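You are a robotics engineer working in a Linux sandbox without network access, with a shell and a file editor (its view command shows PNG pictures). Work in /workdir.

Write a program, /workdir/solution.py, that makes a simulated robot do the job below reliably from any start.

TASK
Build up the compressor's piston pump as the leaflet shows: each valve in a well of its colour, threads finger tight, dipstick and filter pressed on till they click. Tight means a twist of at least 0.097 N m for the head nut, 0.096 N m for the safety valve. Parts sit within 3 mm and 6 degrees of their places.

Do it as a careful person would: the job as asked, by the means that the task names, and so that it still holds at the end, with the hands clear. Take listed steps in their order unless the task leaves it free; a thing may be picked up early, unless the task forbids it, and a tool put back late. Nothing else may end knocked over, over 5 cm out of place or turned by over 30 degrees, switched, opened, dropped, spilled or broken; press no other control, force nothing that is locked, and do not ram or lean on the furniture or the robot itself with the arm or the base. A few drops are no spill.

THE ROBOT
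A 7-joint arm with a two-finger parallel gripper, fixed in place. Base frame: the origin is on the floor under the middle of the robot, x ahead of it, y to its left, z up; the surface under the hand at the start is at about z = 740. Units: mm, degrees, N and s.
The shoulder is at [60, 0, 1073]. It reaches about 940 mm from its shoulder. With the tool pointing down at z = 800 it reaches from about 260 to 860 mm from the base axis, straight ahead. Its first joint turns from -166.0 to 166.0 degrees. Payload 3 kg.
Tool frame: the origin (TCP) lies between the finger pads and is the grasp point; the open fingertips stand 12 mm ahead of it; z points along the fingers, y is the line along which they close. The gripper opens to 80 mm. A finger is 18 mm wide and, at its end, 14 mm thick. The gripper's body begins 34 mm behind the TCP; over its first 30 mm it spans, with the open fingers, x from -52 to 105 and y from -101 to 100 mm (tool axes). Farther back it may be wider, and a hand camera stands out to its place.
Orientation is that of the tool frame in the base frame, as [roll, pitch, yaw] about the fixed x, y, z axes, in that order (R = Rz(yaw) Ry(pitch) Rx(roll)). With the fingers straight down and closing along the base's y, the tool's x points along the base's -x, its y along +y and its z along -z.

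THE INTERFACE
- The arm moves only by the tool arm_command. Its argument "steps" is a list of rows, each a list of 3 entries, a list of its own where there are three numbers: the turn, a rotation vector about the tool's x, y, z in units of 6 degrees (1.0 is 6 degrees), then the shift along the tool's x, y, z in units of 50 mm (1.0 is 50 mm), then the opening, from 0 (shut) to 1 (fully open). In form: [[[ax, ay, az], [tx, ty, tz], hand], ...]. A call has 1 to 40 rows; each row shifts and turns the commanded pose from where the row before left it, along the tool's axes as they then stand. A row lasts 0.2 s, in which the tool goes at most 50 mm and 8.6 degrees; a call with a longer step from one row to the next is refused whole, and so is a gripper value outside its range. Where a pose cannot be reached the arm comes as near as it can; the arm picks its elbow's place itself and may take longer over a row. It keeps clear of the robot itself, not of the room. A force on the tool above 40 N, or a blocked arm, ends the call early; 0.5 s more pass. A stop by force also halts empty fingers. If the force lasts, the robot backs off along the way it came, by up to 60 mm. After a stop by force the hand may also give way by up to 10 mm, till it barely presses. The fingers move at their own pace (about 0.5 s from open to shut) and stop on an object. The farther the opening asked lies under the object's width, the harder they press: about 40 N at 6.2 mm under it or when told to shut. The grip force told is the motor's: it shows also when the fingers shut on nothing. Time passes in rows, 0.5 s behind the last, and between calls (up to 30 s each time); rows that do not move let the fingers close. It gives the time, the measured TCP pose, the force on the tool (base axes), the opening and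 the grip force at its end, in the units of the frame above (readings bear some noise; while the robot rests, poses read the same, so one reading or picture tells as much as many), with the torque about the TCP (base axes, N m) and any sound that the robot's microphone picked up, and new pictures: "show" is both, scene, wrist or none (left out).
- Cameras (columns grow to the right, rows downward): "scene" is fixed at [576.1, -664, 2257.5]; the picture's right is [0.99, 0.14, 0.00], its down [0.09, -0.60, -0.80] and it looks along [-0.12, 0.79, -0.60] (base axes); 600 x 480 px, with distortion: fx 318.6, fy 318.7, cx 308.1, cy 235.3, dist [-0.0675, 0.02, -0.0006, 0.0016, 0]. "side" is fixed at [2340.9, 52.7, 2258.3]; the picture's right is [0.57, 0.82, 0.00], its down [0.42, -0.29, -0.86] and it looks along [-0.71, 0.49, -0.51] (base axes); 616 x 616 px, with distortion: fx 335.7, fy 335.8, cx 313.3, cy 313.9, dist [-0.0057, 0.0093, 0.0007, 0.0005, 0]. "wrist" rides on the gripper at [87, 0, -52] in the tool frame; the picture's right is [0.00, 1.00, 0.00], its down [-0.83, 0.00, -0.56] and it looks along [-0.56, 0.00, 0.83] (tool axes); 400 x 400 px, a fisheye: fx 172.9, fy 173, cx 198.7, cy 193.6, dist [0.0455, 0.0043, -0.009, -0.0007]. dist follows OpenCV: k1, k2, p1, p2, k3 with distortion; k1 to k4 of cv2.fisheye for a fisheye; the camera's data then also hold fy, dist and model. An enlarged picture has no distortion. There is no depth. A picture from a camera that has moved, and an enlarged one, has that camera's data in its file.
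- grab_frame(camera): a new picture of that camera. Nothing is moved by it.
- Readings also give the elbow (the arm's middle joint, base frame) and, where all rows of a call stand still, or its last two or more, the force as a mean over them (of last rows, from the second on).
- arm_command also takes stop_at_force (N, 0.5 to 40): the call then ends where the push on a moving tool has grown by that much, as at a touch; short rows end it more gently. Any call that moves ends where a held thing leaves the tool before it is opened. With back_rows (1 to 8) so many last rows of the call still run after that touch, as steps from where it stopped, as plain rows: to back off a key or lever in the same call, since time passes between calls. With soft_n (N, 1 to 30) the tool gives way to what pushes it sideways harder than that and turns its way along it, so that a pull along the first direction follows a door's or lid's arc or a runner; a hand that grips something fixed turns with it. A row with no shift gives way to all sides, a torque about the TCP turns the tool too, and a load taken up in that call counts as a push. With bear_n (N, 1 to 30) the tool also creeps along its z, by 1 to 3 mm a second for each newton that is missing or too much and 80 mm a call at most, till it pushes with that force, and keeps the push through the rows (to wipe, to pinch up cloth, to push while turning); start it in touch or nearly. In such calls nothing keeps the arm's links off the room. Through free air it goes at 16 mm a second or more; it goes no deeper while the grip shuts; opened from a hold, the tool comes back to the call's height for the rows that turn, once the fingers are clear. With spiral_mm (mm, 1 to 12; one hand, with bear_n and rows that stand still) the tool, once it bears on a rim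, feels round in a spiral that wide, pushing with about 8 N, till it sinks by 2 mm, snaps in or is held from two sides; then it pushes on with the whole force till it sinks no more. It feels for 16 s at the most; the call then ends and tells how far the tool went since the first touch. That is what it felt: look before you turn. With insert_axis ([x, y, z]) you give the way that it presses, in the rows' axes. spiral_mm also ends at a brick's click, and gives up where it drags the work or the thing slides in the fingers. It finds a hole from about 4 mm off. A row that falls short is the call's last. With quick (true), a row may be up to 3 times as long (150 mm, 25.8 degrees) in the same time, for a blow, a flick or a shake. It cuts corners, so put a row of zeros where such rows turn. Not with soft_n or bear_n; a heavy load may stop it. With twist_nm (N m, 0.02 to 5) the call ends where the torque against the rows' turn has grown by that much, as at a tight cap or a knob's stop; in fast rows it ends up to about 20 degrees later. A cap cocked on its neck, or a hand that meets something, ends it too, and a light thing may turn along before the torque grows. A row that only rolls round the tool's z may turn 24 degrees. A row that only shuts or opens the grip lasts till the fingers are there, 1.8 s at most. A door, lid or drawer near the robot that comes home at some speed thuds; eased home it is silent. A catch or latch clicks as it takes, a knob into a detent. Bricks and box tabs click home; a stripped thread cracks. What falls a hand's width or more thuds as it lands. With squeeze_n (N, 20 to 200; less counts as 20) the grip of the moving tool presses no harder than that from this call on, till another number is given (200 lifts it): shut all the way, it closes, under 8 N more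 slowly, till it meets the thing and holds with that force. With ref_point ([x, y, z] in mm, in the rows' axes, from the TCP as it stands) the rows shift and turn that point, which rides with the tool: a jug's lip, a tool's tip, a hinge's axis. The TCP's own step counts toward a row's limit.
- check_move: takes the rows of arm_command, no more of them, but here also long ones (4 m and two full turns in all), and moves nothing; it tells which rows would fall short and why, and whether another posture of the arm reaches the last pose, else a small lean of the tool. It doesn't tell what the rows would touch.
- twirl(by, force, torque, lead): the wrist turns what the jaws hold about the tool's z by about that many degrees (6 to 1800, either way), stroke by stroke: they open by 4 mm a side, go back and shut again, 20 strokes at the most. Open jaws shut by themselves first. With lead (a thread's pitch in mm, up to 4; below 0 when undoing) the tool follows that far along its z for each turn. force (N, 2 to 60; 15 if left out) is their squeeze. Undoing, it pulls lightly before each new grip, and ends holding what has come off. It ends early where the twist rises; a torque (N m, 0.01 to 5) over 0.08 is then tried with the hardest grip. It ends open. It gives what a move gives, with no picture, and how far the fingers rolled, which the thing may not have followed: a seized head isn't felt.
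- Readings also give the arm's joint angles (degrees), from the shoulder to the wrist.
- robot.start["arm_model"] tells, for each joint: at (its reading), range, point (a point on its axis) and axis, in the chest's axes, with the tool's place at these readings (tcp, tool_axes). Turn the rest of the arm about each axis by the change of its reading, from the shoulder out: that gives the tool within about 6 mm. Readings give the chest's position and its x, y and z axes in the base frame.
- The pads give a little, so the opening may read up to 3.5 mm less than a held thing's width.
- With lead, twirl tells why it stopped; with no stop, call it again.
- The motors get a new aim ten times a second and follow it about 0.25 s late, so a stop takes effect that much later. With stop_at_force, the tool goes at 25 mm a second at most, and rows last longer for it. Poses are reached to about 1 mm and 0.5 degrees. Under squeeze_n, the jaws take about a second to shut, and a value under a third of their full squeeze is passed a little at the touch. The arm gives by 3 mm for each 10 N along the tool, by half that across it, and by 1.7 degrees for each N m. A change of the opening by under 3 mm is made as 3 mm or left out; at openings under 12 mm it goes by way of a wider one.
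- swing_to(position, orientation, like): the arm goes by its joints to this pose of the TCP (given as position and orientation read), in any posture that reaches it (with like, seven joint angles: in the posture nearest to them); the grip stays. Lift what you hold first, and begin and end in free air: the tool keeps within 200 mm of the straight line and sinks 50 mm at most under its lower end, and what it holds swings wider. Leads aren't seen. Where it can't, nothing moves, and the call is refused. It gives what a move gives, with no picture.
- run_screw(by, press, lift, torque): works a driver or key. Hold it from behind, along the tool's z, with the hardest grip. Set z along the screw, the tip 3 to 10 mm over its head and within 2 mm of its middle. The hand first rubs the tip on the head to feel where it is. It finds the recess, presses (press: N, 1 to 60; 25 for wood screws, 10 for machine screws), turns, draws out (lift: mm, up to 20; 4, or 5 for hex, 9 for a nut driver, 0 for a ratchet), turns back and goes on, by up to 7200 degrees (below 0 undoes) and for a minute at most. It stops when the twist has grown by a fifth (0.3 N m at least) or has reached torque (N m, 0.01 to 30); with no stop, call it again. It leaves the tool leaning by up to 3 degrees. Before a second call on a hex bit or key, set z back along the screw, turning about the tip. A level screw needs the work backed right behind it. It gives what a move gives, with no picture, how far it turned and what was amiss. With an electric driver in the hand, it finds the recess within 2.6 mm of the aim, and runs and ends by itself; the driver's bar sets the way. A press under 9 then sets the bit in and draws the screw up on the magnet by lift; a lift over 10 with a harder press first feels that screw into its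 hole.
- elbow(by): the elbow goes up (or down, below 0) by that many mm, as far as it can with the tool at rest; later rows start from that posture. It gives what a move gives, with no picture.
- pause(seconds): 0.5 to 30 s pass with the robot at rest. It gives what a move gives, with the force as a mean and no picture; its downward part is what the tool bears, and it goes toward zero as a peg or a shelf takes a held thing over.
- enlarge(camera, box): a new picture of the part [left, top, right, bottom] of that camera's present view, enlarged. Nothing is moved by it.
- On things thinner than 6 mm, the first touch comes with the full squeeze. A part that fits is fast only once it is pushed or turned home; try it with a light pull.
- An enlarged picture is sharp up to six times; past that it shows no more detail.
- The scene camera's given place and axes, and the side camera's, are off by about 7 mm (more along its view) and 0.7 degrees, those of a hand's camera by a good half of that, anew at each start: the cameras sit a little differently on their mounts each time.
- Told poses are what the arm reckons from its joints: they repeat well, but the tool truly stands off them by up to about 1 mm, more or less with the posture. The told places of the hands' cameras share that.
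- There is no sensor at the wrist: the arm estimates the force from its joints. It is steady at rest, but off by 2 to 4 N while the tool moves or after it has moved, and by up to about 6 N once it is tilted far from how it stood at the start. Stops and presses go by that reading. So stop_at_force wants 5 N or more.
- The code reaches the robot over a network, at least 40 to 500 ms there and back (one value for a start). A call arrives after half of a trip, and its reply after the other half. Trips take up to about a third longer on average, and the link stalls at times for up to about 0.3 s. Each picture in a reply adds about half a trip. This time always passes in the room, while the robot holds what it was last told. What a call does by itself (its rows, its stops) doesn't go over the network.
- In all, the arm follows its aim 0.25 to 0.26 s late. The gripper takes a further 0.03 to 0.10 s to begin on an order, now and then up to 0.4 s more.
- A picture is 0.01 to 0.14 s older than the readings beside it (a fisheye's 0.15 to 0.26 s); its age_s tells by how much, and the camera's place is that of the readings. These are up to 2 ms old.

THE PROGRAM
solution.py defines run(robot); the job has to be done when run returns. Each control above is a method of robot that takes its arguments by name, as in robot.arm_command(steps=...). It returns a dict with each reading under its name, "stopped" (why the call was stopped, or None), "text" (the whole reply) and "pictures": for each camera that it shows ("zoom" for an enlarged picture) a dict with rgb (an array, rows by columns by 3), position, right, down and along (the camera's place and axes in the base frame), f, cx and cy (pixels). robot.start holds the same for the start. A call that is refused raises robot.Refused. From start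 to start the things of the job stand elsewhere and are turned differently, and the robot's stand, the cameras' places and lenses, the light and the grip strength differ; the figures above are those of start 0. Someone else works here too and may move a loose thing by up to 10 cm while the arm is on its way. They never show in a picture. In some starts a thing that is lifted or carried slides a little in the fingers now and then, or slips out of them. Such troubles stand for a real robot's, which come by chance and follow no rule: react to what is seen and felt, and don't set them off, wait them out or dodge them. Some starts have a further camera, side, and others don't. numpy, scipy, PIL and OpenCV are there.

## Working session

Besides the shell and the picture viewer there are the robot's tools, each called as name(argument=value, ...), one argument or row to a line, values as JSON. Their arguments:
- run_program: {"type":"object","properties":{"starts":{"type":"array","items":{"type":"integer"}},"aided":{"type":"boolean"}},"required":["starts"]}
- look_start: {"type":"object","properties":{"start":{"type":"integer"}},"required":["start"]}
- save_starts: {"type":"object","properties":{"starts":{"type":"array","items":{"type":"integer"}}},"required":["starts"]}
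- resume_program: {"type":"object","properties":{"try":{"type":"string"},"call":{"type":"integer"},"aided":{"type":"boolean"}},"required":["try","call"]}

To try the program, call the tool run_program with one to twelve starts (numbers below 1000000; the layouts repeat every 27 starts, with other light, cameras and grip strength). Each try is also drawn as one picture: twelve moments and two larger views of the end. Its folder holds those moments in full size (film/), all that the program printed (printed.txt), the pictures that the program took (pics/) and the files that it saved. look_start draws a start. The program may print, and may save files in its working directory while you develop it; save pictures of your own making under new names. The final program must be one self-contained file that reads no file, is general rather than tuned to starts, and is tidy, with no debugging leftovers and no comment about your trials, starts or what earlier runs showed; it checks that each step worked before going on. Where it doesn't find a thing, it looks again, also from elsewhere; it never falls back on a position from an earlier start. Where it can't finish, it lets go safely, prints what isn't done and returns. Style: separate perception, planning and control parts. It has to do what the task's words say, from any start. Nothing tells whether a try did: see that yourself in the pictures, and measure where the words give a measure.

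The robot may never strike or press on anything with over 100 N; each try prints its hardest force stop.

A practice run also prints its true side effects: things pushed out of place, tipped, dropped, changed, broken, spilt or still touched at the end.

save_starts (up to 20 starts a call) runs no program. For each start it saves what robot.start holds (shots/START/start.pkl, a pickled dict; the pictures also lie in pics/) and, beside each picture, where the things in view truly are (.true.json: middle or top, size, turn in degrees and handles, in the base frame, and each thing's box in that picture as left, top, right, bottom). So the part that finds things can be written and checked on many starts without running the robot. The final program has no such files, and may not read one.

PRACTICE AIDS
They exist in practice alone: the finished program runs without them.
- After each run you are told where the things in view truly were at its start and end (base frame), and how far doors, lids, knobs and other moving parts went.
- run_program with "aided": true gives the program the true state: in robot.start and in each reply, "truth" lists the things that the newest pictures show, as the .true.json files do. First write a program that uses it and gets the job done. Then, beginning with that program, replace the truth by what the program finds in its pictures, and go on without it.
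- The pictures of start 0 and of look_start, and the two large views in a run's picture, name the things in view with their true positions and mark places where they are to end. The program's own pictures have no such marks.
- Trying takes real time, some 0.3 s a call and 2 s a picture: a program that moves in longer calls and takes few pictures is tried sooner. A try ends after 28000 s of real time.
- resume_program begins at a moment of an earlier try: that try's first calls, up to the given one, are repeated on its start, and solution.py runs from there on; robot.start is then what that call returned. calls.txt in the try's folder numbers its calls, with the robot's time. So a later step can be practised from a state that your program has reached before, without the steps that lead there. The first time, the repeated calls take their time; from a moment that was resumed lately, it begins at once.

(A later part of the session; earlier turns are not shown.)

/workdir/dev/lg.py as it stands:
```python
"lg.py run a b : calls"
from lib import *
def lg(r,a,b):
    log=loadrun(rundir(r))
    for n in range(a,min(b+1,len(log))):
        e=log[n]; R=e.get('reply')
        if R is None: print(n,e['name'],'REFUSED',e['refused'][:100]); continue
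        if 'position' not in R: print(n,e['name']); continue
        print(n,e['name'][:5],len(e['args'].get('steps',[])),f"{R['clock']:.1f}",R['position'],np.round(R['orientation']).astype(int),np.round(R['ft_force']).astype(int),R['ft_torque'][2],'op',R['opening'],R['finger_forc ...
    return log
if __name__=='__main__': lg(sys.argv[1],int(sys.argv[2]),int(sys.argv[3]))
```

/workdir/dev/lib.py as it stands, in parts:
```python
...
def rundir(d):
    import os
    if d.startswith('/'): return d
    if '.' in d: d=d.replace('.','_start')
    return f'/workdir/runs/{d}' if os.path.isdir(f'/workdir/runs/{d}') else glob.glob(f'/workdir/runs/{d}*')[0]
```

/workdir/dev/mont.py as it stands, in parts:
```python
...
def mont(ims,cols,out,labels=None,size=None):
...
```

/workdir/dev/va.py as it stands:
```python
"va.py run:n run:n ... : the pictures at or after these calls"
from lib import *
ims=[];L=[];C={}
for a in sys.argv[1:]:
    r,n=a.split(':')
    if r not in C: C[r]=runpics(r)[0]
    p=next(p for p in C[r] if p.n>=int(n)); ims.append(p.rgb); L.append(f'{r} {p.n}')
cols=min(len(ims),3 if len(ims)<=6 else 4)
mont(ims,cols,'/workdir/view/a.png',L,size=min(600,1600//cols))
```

View /workdir/view/a.png

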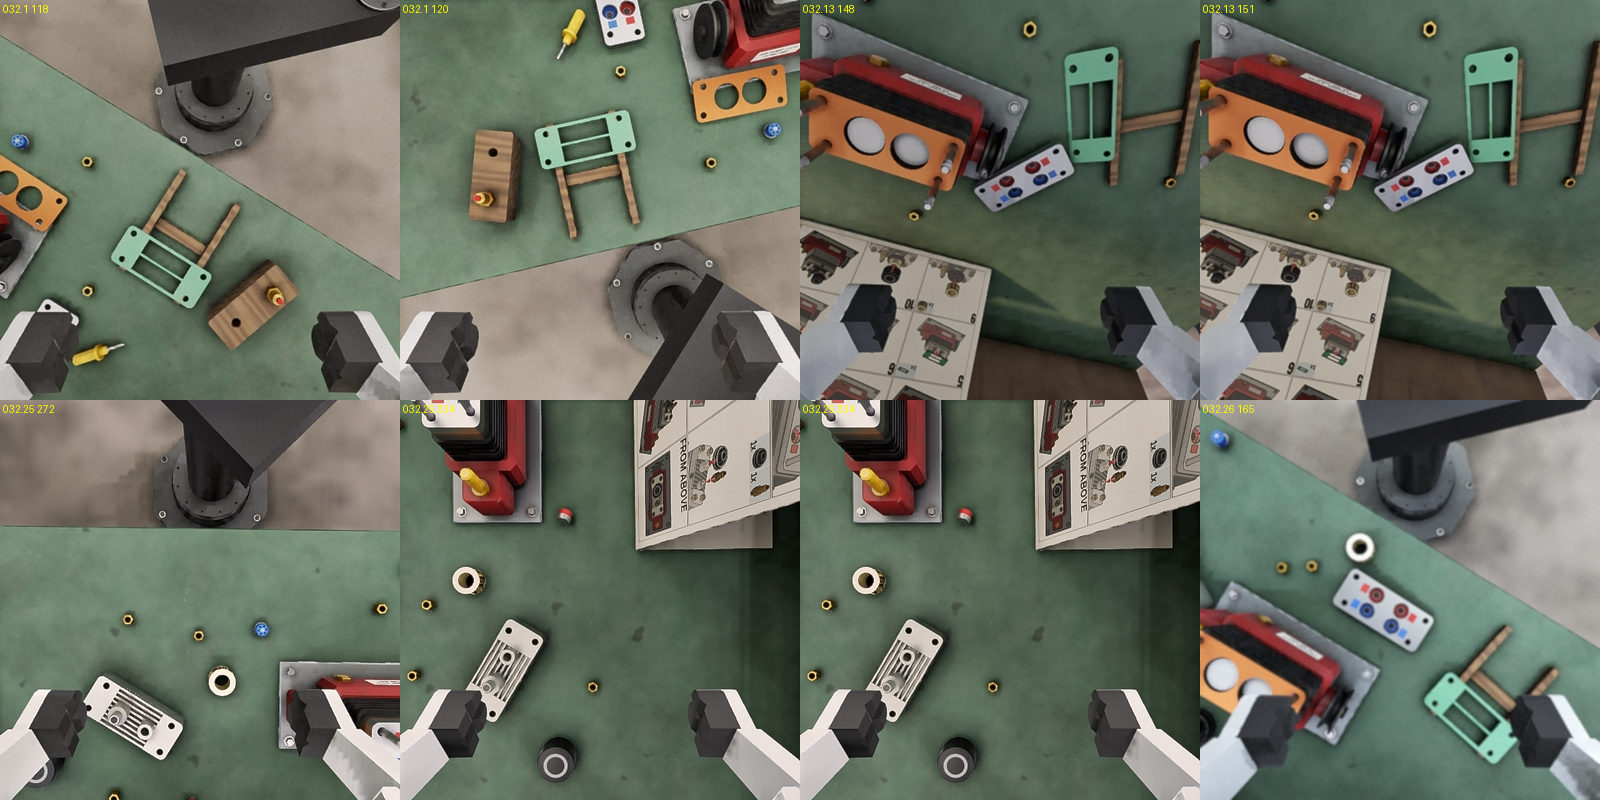

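```bash
cd /workdir/dev && cat > mv.py <<'EOF'
"mv.py run name : when a thing's true place changed"
from lib import *
log=pickle.load(open(rundir(sys.argv[1])+'/log.pkl','rb')); seen=[]
for n,e in enumerate(log):
    for t in e.get('reply',{}).get('truth') or []:
        if any(a in t['name'] for a in sys.argv[2:]):
            k=(t['name'],np.array(t['centre']),t['yaw'],t.get('tilt'))
            if not any(s[0]==k[0] and np.linalg.norm(s[1]-k[1])<1.5 and abs(s[2]-k[2])<2 for s in seen): seen.append(k); print(n,*k)
EOF
python mv.py 032.13 'head gasket' plate; grep -v "  held" ../runs/032_start13/diag.txt | head -30 | cut -c1-200; python mv.py 032.23 plate safety block | head; grep -B3 -A8 '!!' ../runs/032_start23/diag.txt | head -30| cut -c1-200; python mv.py 032.26 plate | tail -2;  python mv.py 032.1 copper | tail -1; python mv.py 032.25 valve | grep -v " 0.0$" | tail -3
```

```text
0 valve plate [392. 738. 745.] -29.0 0
0 head gasket [219. 725. 755.] -30.0 0
141 valve plate [392. 739. 753.] -29.0 7
143 valve plate [338. 701. 751.] 7.0 12
143 head gasket [230. 650. 748.] -103.0 15
[19 27s] pump True (array([422.81, 566.62, 852.68]), np.float64(-45.1)) mount [ 85.71   0.34 -57.12]
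[31 41s]   rejected head nut [539. 726.]
[47 59s] searched 5 views; lacks []
[47 59s] moving dipstick r 557 (120, array([  0.,   0., -23.]), 0, 0, 3, 'to', array([276., 423., 751.])) cpu 1
[55 80s]     took ag 0.84 off [ 0.1 -2.1 -0.6] op 2.9
[55 80s]     way (23, [69, 68, 49, 49, 49, 47, 41, 36]) cpu 1.8
[56 88s]     carried; q [54.4, 28.5, 1.4, 126.9, 28.8, 42.8, 31.0]
[63 98s]     set down
[63 98s] moving valve plate r 809 None cpu 3
[63 98s] moving head nut r 826 None cpu 9
[63 98s] moving filter element r 807 (5, array([ 0.,  0., 15.]), 0, 0, 1.5, 'to', array([536., 155., 741.])) cpu 2
[72 130s]     took ag 0.91 off [ 2.4 -0.7 -0. ] op 35.9
[72 130s]     way (37, [26, 26, 26, 26, 33, 40, 48, 48, 48, 54, 54, 26, 26]) cpu 1.1
[73 141s]     carried; q [20.2, 27.1, -0.8, 137.1, 15.7, 12.0, -55.4]
[80 151s]     set down
[80 151s] COPPER GASKET direct r 650 lean 0 [0. 0. 7.] cpu 0
[89 168s]     took ag 0.93 off [-0.9  1.2  0. ] op 55.9
[89 168s]     way (21, [36, 36, 36, 82, 176, 182, 182]) cpu 0.8
[90 176s]     carried; q [61.4, 30.7, -4.4, 97.6, 2.5, 51.8, -79.1]
[97 187s]     in at [ 0.6 -0.2  7.   0.1 -0.3  0. ]
[100 191s]     inspect off=[0.   0.01 0.25 0.22] agreement=0.94
[100 191s] DIPSTICK direct r 475 lean 57 [ 0.  0. 22.] cpu 1
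[109 208s]     took ag 0.80 off [ 0.2 -5.6  1.1] op 12.8
[109 208s]     way (24, [34, 40, 56, 65, 102, 116, 117, 121]) cpu 1.5
[110 216s]     carried; q [-6.3, 72.5, 60.7, 82.8, -4.8, 70.8, -109.2]
[117 227s]     in at [-0.4 -0.2  1.1  0.4  0.3 -0. ]
[121 232s]     press clicked=1.0
[124 236s]     inspect off=[ 0.18 -0.29  0.82  0.9 ] agreement=0.89
[124 236s] moving valve plate r 809 (7, array([-38.,   0.,  10.]), 0, 0, 1.5, 'to', array([239., 467., 741.])) cpu 3
[124 236s] VALVE PLATE MOVE to [239. 467. 741.] r 809 lean 7 [-38.   0.  10.] cpu 3
0 valve plate [285. 670. 745.] 30.0 0
0 safety valve [192. 704. 793.] -45.0 0
7 drilled block [213. 725. 760.] -45.0 0
172 valve plate [303. 695. 745.] 30.0 0
185 valve plate [303. 695. 756.] 30.0 0
187 valve plate [353. 495. 914.] -45.0 0
188 valve plate [353. 495. 916.] -45.0 0
190 valve plate [353. 496. 910.] -45.0 0
192 valve plate [353. 496. 901.] -45.0 0
193 valve plate [354. 495. 859.] -45.0 0
[163 254s]     press clicked=1.0
[166 258s]     inspect off=[-1.14 -0.06  0.09  0.61] agreement=0.7
[166 258s] VALVE PLATE direct r 707 lean 0 [ 0.  0. 14.] cpu 0
[172 270s]    !! take Lost('something is in the way of the valve plate')
[178 279s] searched 23 views; lacks ['safety valve']
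[178 279s] VALVE PLATE direct r 736 lean 0 [ 0.  0. 14.] cpu 0
[186 294s]       held [ 0.1 -0.1 -0.2  0.2  0.1  0. ] 0.84 lag [ 0.1 -0.3  0.1] F [ 2. -1. -5.] 
[186 294s]     took ag 0.84 off [-0.1 -0.   0.1] op 55.9
[186 294s]     way (22, [37, 40, 86, 86, 135, 183, 183, 183]) cpu 0.6
[187 301s]     carried; q [78.4, 16.6, -19.4, 121.2, 7.6, 43.4, 99.3]
[189 302s]       held [ 0.2 -0.1 -0.2  0.1  0.1  0. ] 0.75 lag [0.2 0.6 0. ] F [ 1. -0. -5.] 
[191 304s]       held [ 0.2 -0.  -0.3  0.1  0.1  0. ] 0.76 lag [0.2 0.6 0.1] F [ 2. -0. -5.] 
--
[318 528s]       held [ 0.2 -0.1 -0.1  0.2  0.1 -0.3] 0.64 lag [ 0.7  0.3 -0.1] F [-0. -0. -5.] 
[318 528s]     in at [ 0.1  0.   0.3  0.2 -0.  -0. ]
[321 532s]     inspect off=[-0.26  0.14 -0.23  0.05] agreement=0.85
[321 532s]    !! run Trouble('dev stop')
158 valve plate [174. 459. 757.] 61.0 0
160 valve plate [198. 457. 751.] -46.0 5
113 copper gasket [400. 340. 747.] -46.0 11
315 delivery valve [288. 543. 864.] 126.0 1
327 delivery valve [556. 495. 760.] -70.0 0
329 delivery valve [432. 551. 750.] -175.0 101
```

```bash
cd /workdir/dev && python lg.py 032.13 134 146; python lg.py 032.23 166 174; grep -v "  held" ../runs/032_start23/diag.txt | head -12 | cut -c1-200;  python va.py 032.13:136 032.13:142 032.23:169 032.22:70 032.22:75 032.22:78
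```

```text
134 enlarge
135 swing 0 264.8 [315.2, 652.1, 1035.3] [-176    6  -29] [-2 -1  1] 0.12 op 77.5 0.0  
136 arm_c 11 267.8 [357.3, 756.1, 806.3] [-176    6  -29] [ 1 -1  0] 0.2 op 67.4 0.2  
137 enlarge
138 arm_c 3 269.9 [356.7, 757.8, 785.4] [-176    6  -29] [-2  0  0] 0.1 op 67.4 0.1  
139 arm_c 9 272.6 [356.6, 757.0, 757.3] [-176    6  -29] [-2  0  2] 0.26 op 67.4 0.2  
140 arm_c 3 274.4 [356.6, 756.7, 757.5] [-176    6  -29] [-1  0  2] 0.27 op 56.1 37.5  
141 arm_c 4 276.0 [356.6, 756.5, 769.8] [-176    6  -29] [-2  0 -5] -0.03 op 55.9 37.0  
142 enlarge
143 arm_c 40 281.5 [304.6, 718.0, 848.4] [178   4 -81] [ 0 -1 -1] 0.02 op 0.0 29.1  stopped in row 11: the held thing left the tool; t
144 arm_c 3 283.1 [304.3, 718.0, 848.5] [178   4 -81] [-1 -1  0] 0.01 op 10.1 0.0  
145 arm_c 9 285.7 [285.5, 662.2, 1034.8] [178   4 -81] [-1 -1  1] 0.04 op 10.1 0.1  
146 arm_c 3 287.5 [285.6, 662.3, 1034.7] [178   4 -81] [-1 -1  1] 0.03 op 80.0 0.1  
166 enlarge
167 arm_c 7 260.0 [427.9, 423.0, 1036.0] [-167  -90  136] [ 1 -2 -1] -0.06 op 66.9 0.2  
168 swing 0 263.6 [282.3, 664.0, 1035.1] [ 180    0 -150] [ 1 -1 -2] 0.01 op 66.9 0.1  
169 arm_c 9 266.1 [285.6, 668.0, 801.7] [-180    0 -150] [1 0 0] 0.02 op 66.9 0.0  
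170 enlarge
171 arm_c 3 267.8 [286.3, 668.7, 781.8] [-180    0 -150] [2 0 0] 0.08 op 66.9 0.0  
172 arm_c 9 269.7 [285.2, 670.5, 761.9] [ 180    0 -150] [2 0 0] -0.02 op 66.9 0.0  stopped in row 7: the force on the tool passed its
173 arm_c 3 271.1 [285.1, 670.6, 761.7] [ 180    0 -150] [2 0 0] -0.02 op 76.8 0.1  
174 arm_c 10 273.8 [282.0, 663.9, 1035.6] [ 180    0 -150] [ 2 -1  0] 0.02 op 76.8 0.0  
[25 28s] pump True (array([353.04, 494.93, 851.97]), np.float64(-45.0)) mount [ 88.12  -1.57 -54.97]
[85 107s] searched 22 views; lacks ['safety valve']
[85 107s] moving dipstick r 533 (90, array([  0.,   0., -23.]), 0, 0, 3, 'to', array([-46., 667., 750.])) cpu 1
[93 127s]     took ag 0.74 off [1.6 0.3 0.1] op 2.7
[93 127s]     way (14, [39, 39, 39, 26, 26]) cpu 0.9
[94 132s]     carried; q [77.3, 51.8, 23.4, 93.2, -35.0, 37.6, -120.3]
[101 141s]     set down
[101 141s] moving head nut r 687 (20, array([ 0.,  0., 10.]), 0, 0, 1.5, 'to', array([562., 452., 740.])) cpu 2
[110 158s]     took ag 0.90 off [ 0.8 -0.3  0.1] op 12.2
[110 158s]     way (10, [25, 25, 25, 25]) cpu 0.8
[111 162s]     carried; q [43.6, 57.5, 0.5, 72.6, -9.0, 68.9, -18.5]
[118 171s]     set down
```

View /workdir/view/a.png

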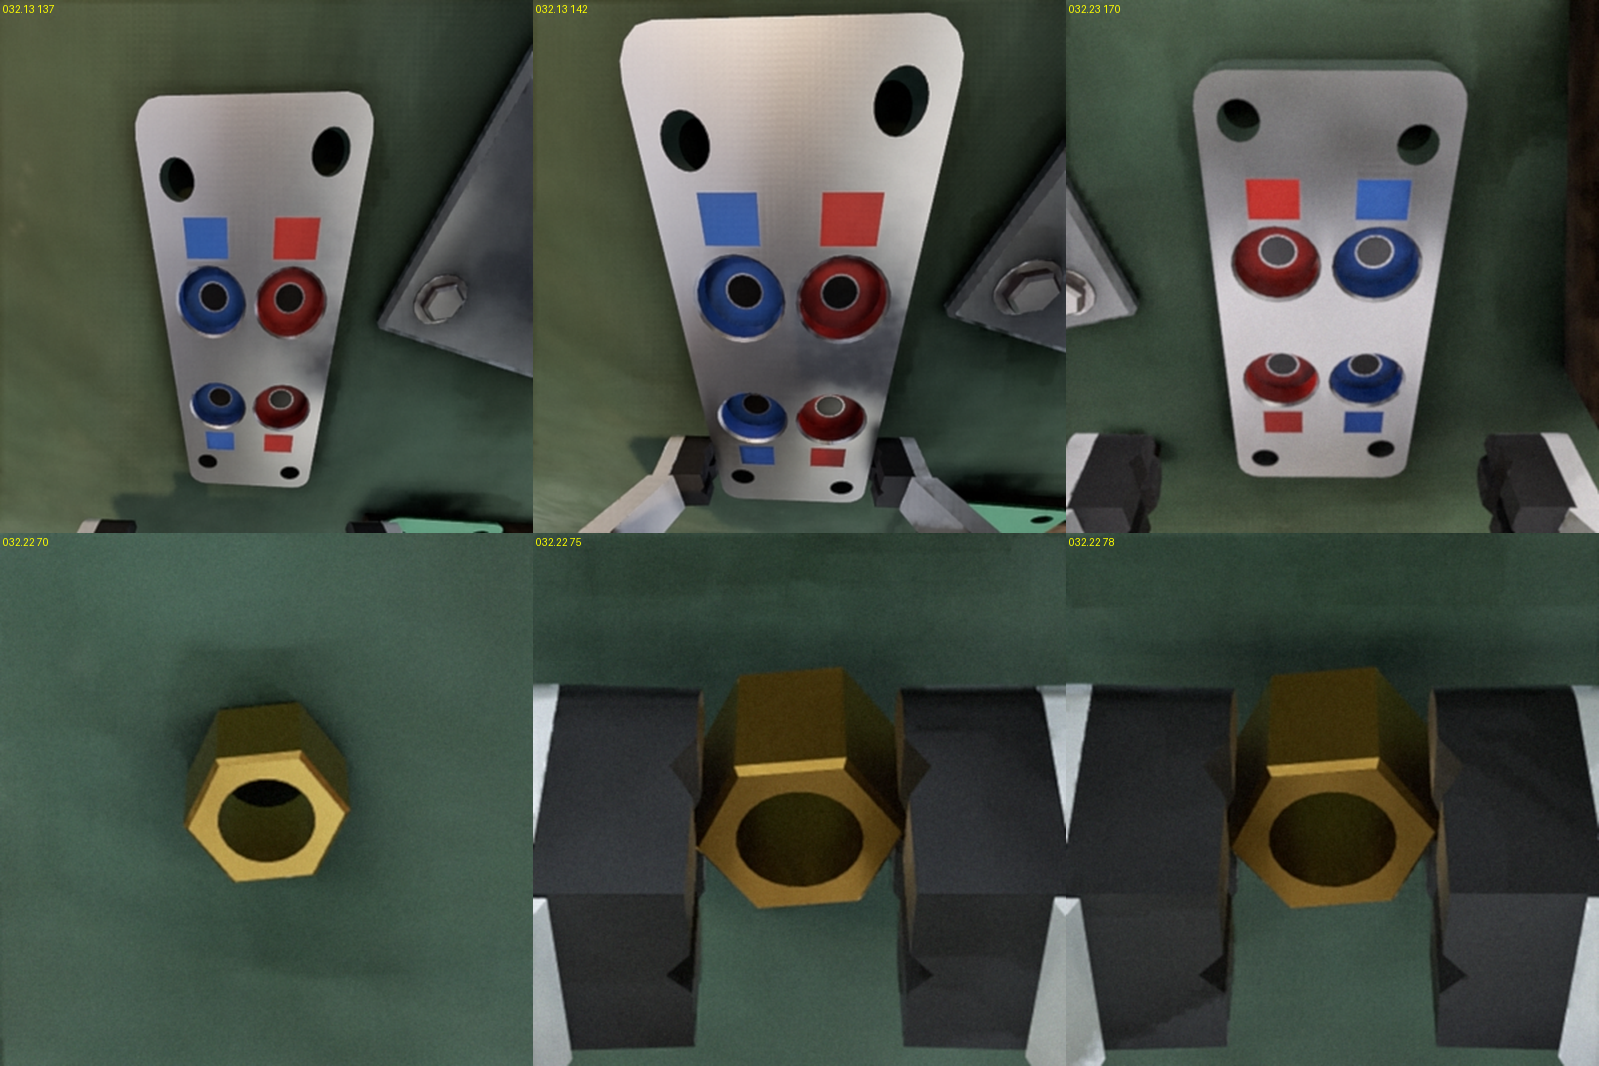

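```bash
cd /workdir/dev && python - <<'EOF'
from lib import *
log=pickle.load(open(rundir('032.12')+'/log.pkl','rb'))
print(log[0]['reply']['arm_model']['range'])
for n in range(54,71):
    e=log[n]; R=e.get('reply',{})
    if 'position' in R: print(n,e['name'],len(e['args'].get('steps',[])),R['position'],R['orientation'],R['joint angles'],R['stopped'])
print(log[67]['reply']['text'][:700])
log=pickle.load(open(rundir('032.3')+'/log.pkl','rb'))
for n in range(12,24):
    e=log[n]; R=e.get('reply',{})
    if 'position' in R: print(n,e['name'],len(e['args'].get('steps',[])),R['position'],R['orientation'],R['joint angles'],R['stopped'])
    if 'refused' in e: print(n,e['refused'],{k:np.round(v) for k,v in e['args'].items()})
import collections
c=collections.Counter()
for d in glob.glob('/workdir/runs/03[012]*'):
    log=pickle.load(open(d+'/log.pkl','rb'))
    for n,e in enumerate(log):
        if e['name']=='swing_to':
            c[e.get('refused','ok')[:60]]+=1
            if 'refused' in e:
                prev=[x for x in log[:n] if 'joint angles' in x.get('reply',{})][-1]['reply']
                print(d[-12:],n,np.round(prev['joint angles']),np.round(e['args']['like']))
print(c)
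EOF
```

```text
[[-164.0, 164.0], [-99.0, 99.0], [-164.0, 164.0], [6.0, 174.0], [-164.0, 164.0], [-33.0, 179.0], [-209.0, 119.0]]
54 arm_command 3 [280.1, 461.5, 791.0] [-180.0, 20.0, -135.0] [81.7, 27.8, -23.7, 138.7, -53.4, -6.2, 71.4] None
55 arm_command 9 [280.3, 461.6, 762.1] [-180.0, 20.0, -135.0] [86.8, 34.5, -28.5, 136.7, -51.8, -11.3, 73.0] None
56 arm_command 3 [280.3, 461.6, 762.2] [-180.0, 20.0, -135.0] [86.8, 34.4, -28.5, 136.7, -51.8, -11.2, 73.0] None
57 arm_command 4 [280.6, 461.8, 774.5] [-180.0, 20.0, -135.0] [84.8, 31.6, -26.6, 137.6, -52.4, -9.1, 72.2] None
59 arm_command 26 [423.2, 161.7, 769.2] [179.7, 18.2, -104.4] [19.9, 30.8, -16.5, 141.5, -94.8, -25.6, 27.2] None
60 arm_command 3 [423.2, 161.8, 769.2] [179.7, 18.2, -104.4] [19.9, 30.7, -16.5, 141.5, -94.8, -25.6, 27.2] None
62 arm_command 4 [425.3, 161.0, 764.2] [-179.8, 18.4, -104.2] [18.8, 31.3, -15.6, 142.2, -91.1, -25.2, 22.9] None
64 arm_command 4 [425.3, 160.8, 761.9] [-180.0, 18.9, -104.3] [18.3, 31.9, -15.3, 142.3, -89.8, -25.7, 21.3] stopped in row 4: the force on the tool changed by as much as was asked; the commanded pose now lies on the row's line, as far along as the tool got
65 arm_command 3 [425.3, 160.8, 761.9] [-180.0, 18.9, -104.3] [18.3, 31.9, -15.3, 142.3, -89.8, -25.7, 21.3] None
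66 arm_command 7 [425.1, 161.0, 816.8] [-180.0, 18.9, -104.3] [26.1, 24.6, -22.7, 139.4, -110.2, -28.8, 44.5] None
67 arm_command 8 [424.6, 160.9, 930.6] [-179.5, 19.0, -104.2] [-26.9, 12.0, 40.7, 130.3, -163.2, -32.6, 103.3] None
68 arm_command 3 [424.8, 160.9, 930.5] [-179.5, 19.1, -104.2] [-26.9, 11.9, 40.6, 130.3, -163.1, -32.5, 103.1] None
69 arm_command 5 [424.4, 160.9, 934.3] [-179.5, 19.1, -104.2] [-27.1, 11.3, 40.7, 130.3, -162.7, -33.0, 102.9] None
70 arm_command 5 [423.3, 161.2, 937.4] [-179.0, 19.2, -104.0] [-31.5, 11.1, 45.7, 130.7, -163.8, -32.7, 104.1] None
clock: 116.0
position: [424.6, 160.9, 930.6]
orientation: [-179.5, 19.0, -104.2]
ft_force: [-1.1, 0.9, 0.5]
ft_torque: [-0.34, -0.11, 0.17]
opening: 60.3
finger_force: 0.2
joint angles: [-26.9, 12.0, 40.7, 130.3, -163.2, -32.6, 103.3]
elbow: [196.9, -9.1, 1369.1]
out of reach, approached as far as the arm can: row 4 (row 4: joint 5, 6 at its end (1 is at the shoulder); short by 39.0 mm and 0.0 degrees)
joints allow a turn about the tool's z of: [20.0, -310.0]
chest position: [-0.3, -0.1, 1073.1]
chest axes: [[1.0, 0.0, 0.0002], [0.0, 1.0, 0.0], [-0.0002, 0.0, 1.0]]
13 swing_to 0 [359.4, -510.7, 1044.6] [-179.8, -34.2, 119.9] [-58.5, 33.6, -1.6, 72.2, 0.7, 108.4, -0.1] None
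16 swing_to 0 [55.7, 592.2, 1044.7] [179.9, -33.8, -90.0] [88.0, 33.3, 3.3, 72.7, -1.0, 107.9, 1.3] None
19 it found no way there; nothing moved {'position': array([-240.,  511., 1045.]), 'orientation': array([-180.,  -34.,  -60.]), 'like': array([120.,  33.,   0.,  72.,   0., 108.,   0.])}
20 swing_to 0 [56.3, 520.4, 1084.4] [-179.9, 0.0, -44.6] [86.9, -5.2, 3.4, 122.7, 0.2, 62.5, -45.2] None
21 swing_to 0 [-33.8, 511.7, 1084.6] [-179.9, 0.0, -34.8] [90.7, -5.3, 9.4, 122.7, 0.9, 62.5, -45.5] None
22 swing_to 0 [-121.2, 487.7, 1084.7] [180.0, 0.0, -24.7] [104.0, -5.3, 6.2, 122.7, 0.7, 62.5, -45.5] None
23 it found no way there; nothing moved {'position': array([-203.,  449., 1085.]), 'orientation': array([-180.,   -0.,  -15.]), 'like': array([120.,  -5.,   0., 123.,   0.,  63., -45.])}
s/032_start3 19 [ 88.  33.   3.  73.  -1. 108.   1.] [120.  33.   0.  72.   0. 108.   0.]
s/032_start3 23 [104.  -5.   6. 123.   1.  62. -46.] [120.  -5.   0. 123.   0.  63. -45.]
Counter({'ok': 959, 'it found no way there; nothing moved': 2})
```

```bash
cd /workdir/dev && python va.py 032.3:1 032.3:4 032.3:7 032.3:10 032.14:20 032.14:26 032.23:26 032.23:33 032.25:20 032.25:27 032.26:20 032.26:27; for s in 0 21 24 25 26; do grep "searched\|rejected" ../runs/032_start$s/diag.txt | head -4; done
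```

```text
[31 39s]   rejected leaflet [601. 853.]
[50 59s] searched 7 views; lacks []
[40 55s]   rejected head nut [341. 744.]
[42 55s]   rejected head nut [350. 737.]
[43 55s]   rejected head nut [171. 704.]
[54 72s]   rejected head nut [171. 703.]
[39 51s]   rejected dipstick [565.  17.]
[58 65s] searched 8 views; lacks []
[67 84s] searched 9 views; lacks []
[35 43s]   rejected cylinder head [289. 842.]
[84 104s] searched 21 views; lacks ['safety valve']
[273 458s] searched 22 views; lacks ['safety valve']
[335 561s]   rejected red valve [430. 556.]
[88 135s] searched 22 views; lacks ['drilled block']
[216 397s] searched 48 views; lacks ['drilled block', 'head nut']
[275 505s] searched 74 views; lacks ['drilled block', 'head nut']
[334 614s] searched 100 views; lacks ['drilled block', 'head nut']
```

View /workdir/view/a.png

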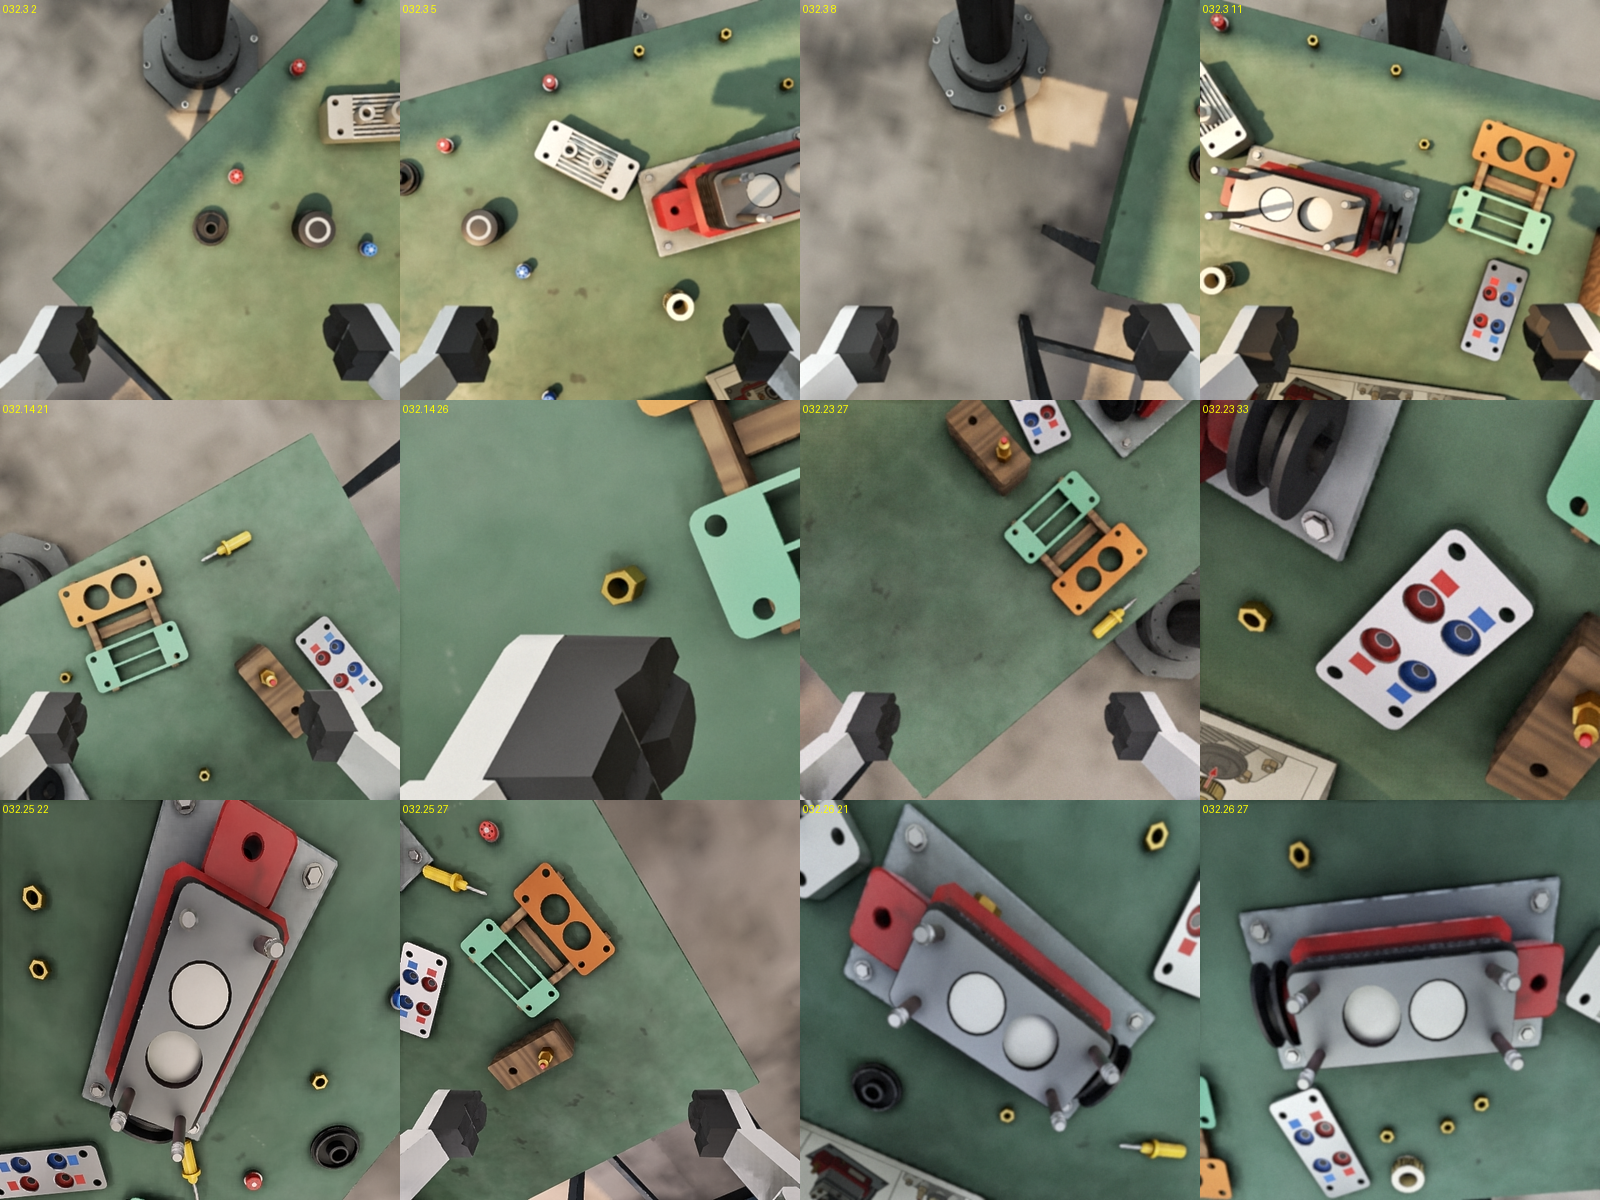

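save_starts(
  starts=[40,41,42,43,44,45,46,47,48,49,50,51,52,53,54,55,56,57,58,59],
)

```text
shots/40: start.pkl, pics/000_scene.true.json, pics/000_wrist.true.json
shots/41: start.pkl, pics/000_scene.true.json, pics/000_wrist.true.json, pics/000_side.true.json
shots/42: start.pkl, pics/000_scene.true.json, pics/000_wrist.true.json, pics/000_side.true.json
shots/43: start.pkl, pics/000_scene.true.json, pics/000_wrist.true.json
shots/44: start.pkl, pics/000_scene.true.json, pics/000_wrist.true.json
shots/45: start.pkl, pics/000_scene.true.json, pics/000_wrist.true.json, pics/000_side.true.json
shots/46: start.pkl, pics/000_scene.true.json, pics/000_wrist.true.json, pics/000_side.true.json
shots/47: start.pkl, pics/000_scene.true.json, pics/000_wrist.true.json, pics/000_side.true.json
shots/48: start.pkl, pics/000_scene.true.json, pics/000_wrist.true.json, pics/000_side.true.json
shots/49: start.pkl, pics/000_scene.true.json, pics/000_wrist.true.json, pics/000_side.true.json
shots/50: start.pkl, pics/000_scene.true.json, pics/000_wrist.true.json, pics/000_side.true.json
shots/51: start.pkl, pics/000_scene.true.json, pics/000_wrist.true.json, pics/000_side.true.json
shots/52: start.pkl, pics/000_scene.true.json, pics/000_wrist.true.json
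shots/53: start.pkl, pics/000_scene.true.json, pics/000_wrist.true.json, pics/000_side.true.json
shots/54: start.pkl, pics/000_scene.true.json, pics/000_wrist.true.json
shots/55: start.pkl, pics/000_scene.true.json, pics/000_wrist.true.json, pics/000_side.true.json
shots/56: start.pkl, pics/000_scene.true.json, pics/000_wrist.true.json, pics/000_side.true.json
shots/57: start.pkl, pics/000_scene.true.json, pics/000_wrist.true.json, pics/000_side.true.json
shots/58: start.pkl, pics/000_scene.true.json, pics/000_wrist.true.json, pics/000_side.true.json
shots/59: start.pkl, pics/000_scene.true.json, pics/000_wrist.true.json, pics/000_side.true.json
```

save_starts(
  starts=[60,61,62,63,64,65,66,67,68,69,70,71,72,73,74,75,76,77,78,79],
)

```text
shots/60: start.pkl, pics/000_scene.true.json, pics/000_wrist.true.json, pics/000_side.true.json
shots/61: start.pkl, pics/000_scene.true.json, pics/000_wrist.true.json, pics/000_side.true.json
shots/62: start.pkl, pics/000_scene.true.json, pics/000_wrist.true.json, pics/000_side.true.json
shots/63: start.pkl, pics/000_scene.true.json, pics/000_wrist.true.json, pics/000_side.true.json
shots/64: start.pkl, pics/000_scene.true.json, pics/000_wrist.true.json, pics/000_side.true.json
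shots/65: start.pkl, pics/000_scene.true.json, pics/000_wrist.true.json, pics/000_side.true.json
shots/66: start.pkl, pics/000_scene.true.json, pics/000_wrist.true.json, pics/000_side.true.json
shots/67: start.pkl, pics/000_scene.true.json, pics/000_wrist.true.json, pics/000_side.true.json
shots/68: start.pkl, pics/000_scene.true.json, pics/000_wrist.true.json, pics/000_side.true.json
shots/69: start.pkl, pics/000_scene.true.json, pics/000_wrist.true.json, pics/000_side.true.json
shots/70: start.pkl, pics/000_scene.true.json, pics/000_wrist.true.json, pics/000_side.true.json
shots/71: start.pkl, pics/000_scene.true.json, pics/000_wrist.true.json, pics/000_side.true.json
shots/72: start.pkl, pics/000_scene.true.json, pics/000_wrist.true.json
shots/73: start.pkl, pics/000_scene.true.json, pics/000_wrist.true.json, pics/000_side.true.json
shots/74: start.pkl, pics/000_scene.true.json, pics/000_wrist.true.json, pics/000_side.true.json
shots/75: start.pkl, pics/000_scene.true.json, pics/000_wrist.true.json, pics/000_side.true.json
shots/76: start.pkl, pics/000_scene.true.json, pics/000_wrist.true.json, pics/000_side.true.json
shots/77: start.pkl, pics/000_scene.true.json, pics/000_wrist.true.json, pics/000_side.true.json
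shots/78: start.pkl, pics/000_scene.true.json, pics/000_wrist.true.json, pics/000_side.true.json
shots/79: start.pkl, pics/000_scene.true.json, pics/000_wrist.true.json, pics/000_side.true.json
```

save_starts(
  starts=[80,81,82,83,84,85,86,87,88,89,90,91,92,93,94,95,96,97,98,99],
)

```text
shots/80: start.pkl, pics/000_scene.true.json, pics/000_wrist.true.json
shots/81: start.pkl, pics/000_scene.true.json, pics/000_wrist.true.json, pics/000_side.true.json
shots/82: start.pkl, pics/000_scene.true.json, pics/000_wrist.true.json, pics/000_side.true.json
shots/83: start.pkl, pics/000_scene.true.json, pics/000_wrist.true.json, pics/000_side.true.json
shots/84: start.pkl, pics/000_scene.true.json, pics/000_wrist.true.json, pics/000_side.true.json
shots/85: start.pkl, pics/000_scene.true.json, pics/000_wrist.true.json, pics/000_side.true.json
shots/86: start.pkl, pics/000_scene.true.json, pics/000_wrist.true.json, pics/000_side.true.json
shots/87: start.pkl, pics/000_scene.true.json, pics/000_wrist.true.json, pics/000_side.true.json
shots/88: start.pkl, pics/000_scene.true.json, pics/000_wrist.true.json
shots/89: start.pkl, pics/000_scene.true.json, pics/000_wrist.true.json, pics/000_side.true.json
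shots/90: start.pkl, pics/000_scene.true.json, pics/000_wrist.true.json, pics/000_side.true.json
shots/91: start.pkl, pics/000_scene.true.json, pics/000_wrist.true.json
shots/92: start.pkl, pics/000_scene.true.json, pics/000_wrist.true.json, pics/000_side.true.json
shots/93: start.pkl, pics/000_scene.true.json, pics/000_wrist.true.json, pics/000_side.true.json
shots/94: start.pkl, pics/000_scene.true.json, pics/000_wrist.true.json, pics/000_side.true.json
shots/95: start.pkl, pics/000_scene.true.json, pics/000_wrist.true.json, pics/000_side.true.json
shots/96: start.pkl, pics/000_scene.true.json, pics/000_wrist.true.json, pics/000_side.true.json
shots/97: start.pkl, pics/000_scene.true.json, pics/000_wrist.true.json
shots/98: start.pkl, pics/000_scene.true.json, pics/000_wrist.true.json, pics/000_side.true.json
shots/99: start.pkl, pics/000_scene.true.json, pics/000_wrist.true.json, pics/000_side.true.json
```

save_starts(
  starts=[100,101,102,103,104,105,106,107,108,109,110,111,112,113,114,115,116,117,118,119],
)

```text
shots/100: start.pkl, pics/000_scene.true.json, pics/000_wrist.true.json, pics/000_side.true.json
shots/101: start.pkl, pics/000_scene.true.json, pics/000_wrist.true.json, pics/000_side.true.json
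shots/102: start.pkl, pics/000_scene.true.json, pics/000_wrist.true.json, pics/000_side.true.json
shots/103: start.pkl, pics/000_scene.true.json, pics/000_wrist.true.json, pics/000_side.true.json
shots/104: start.pkl, pics/000_scene.true.json, pics/000_wrist.true.json, pics/000_side.true.json
shots/105: start.pkl, pics/000_scene.true.json, pics/000_wrist.true.json, pics/000_side.true.json
shots/106: start.pkl, pics/000_scene.true.json, pics/000_wrist.true.json, pics/000_side.true.json
shots/107: start.pkl, pics/000_scene.true.json, pics/000_wrist.true.json
shots/108: start.pkl, pics/000_scene.true.json, pics/000_wrist.true.json, pics/000_side.true.json
shots/109: start.pkl, pics/000_scene.true.json, pics/000_wrist.true.json, pics/000_side.true.json
shots/110: start.pkl, pics/000_scene.true.json, pics/000_wrist.true.json, pics/000_side.true.json
shots/111: start.pkl, pics/000_scene.true.json, pics/000_wrist.true.json
shots/112: start.pkl, pics/000_scene.true.json, pics/000_wrist.true.json, pics/000_side.true.json
shots/113: start.pkl, pics/000_scene.true.json, pics/000_wrist.true.json, pics/000_side.true.json
shots/114: start.pkl, pics/000_scene.true.json, pics/000_wrist.true.json
shots/115: start.pkl, pics/000_scene.true.json, pics/000_wrist.true.json, pics/000_side.true.json
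shots/116: start.pkl, pics/000_scene.true.json, pics/000_wrist.true.json, pics/000_side.true.json
shots/117: start.pkl, pics/000_scene.true.json, pics/000_wrist.true.json, pics/000_side.true.json
shots/118: start.pkl, pics/000_scene.true.json, pics/000_wrist.true.json
shots/119: start.pkl, pics/000_scene.true.json, pics/000_wrist.true.json, pics/000_side.true.json
```

```bash
cd /workdir/dev && python - <<'EOF'
from lib import *
ims=[];L=[]
for s in range(120):
    try: d=pickle.load(open(f'/workdir/shots/{s}/start.pkl','rb'))
    except Exception as e: print(s,e); continue
    ims.append(d['pictures']['wrist']['rgb'][40:260,90:310]); L.append(str(s))
mont(ims,12,'/workdir/view/a.png',L,size=150)
EOF
python -c "import torch" ; python -c "import sklearn"; python --version; pip list 2>/dev/null | head -30
```

```text
Python 3.13.15Traceback (most recent call last):
  File "<string>", line 1, in <module>
    import torch
ModuleNotFoundError: No module named 'torch'
Traceback (most recent call last):
  File "<string>", line 1, in <module>
    import sklearn
ModuleNotFoundError: No module named 'sklearn'
```

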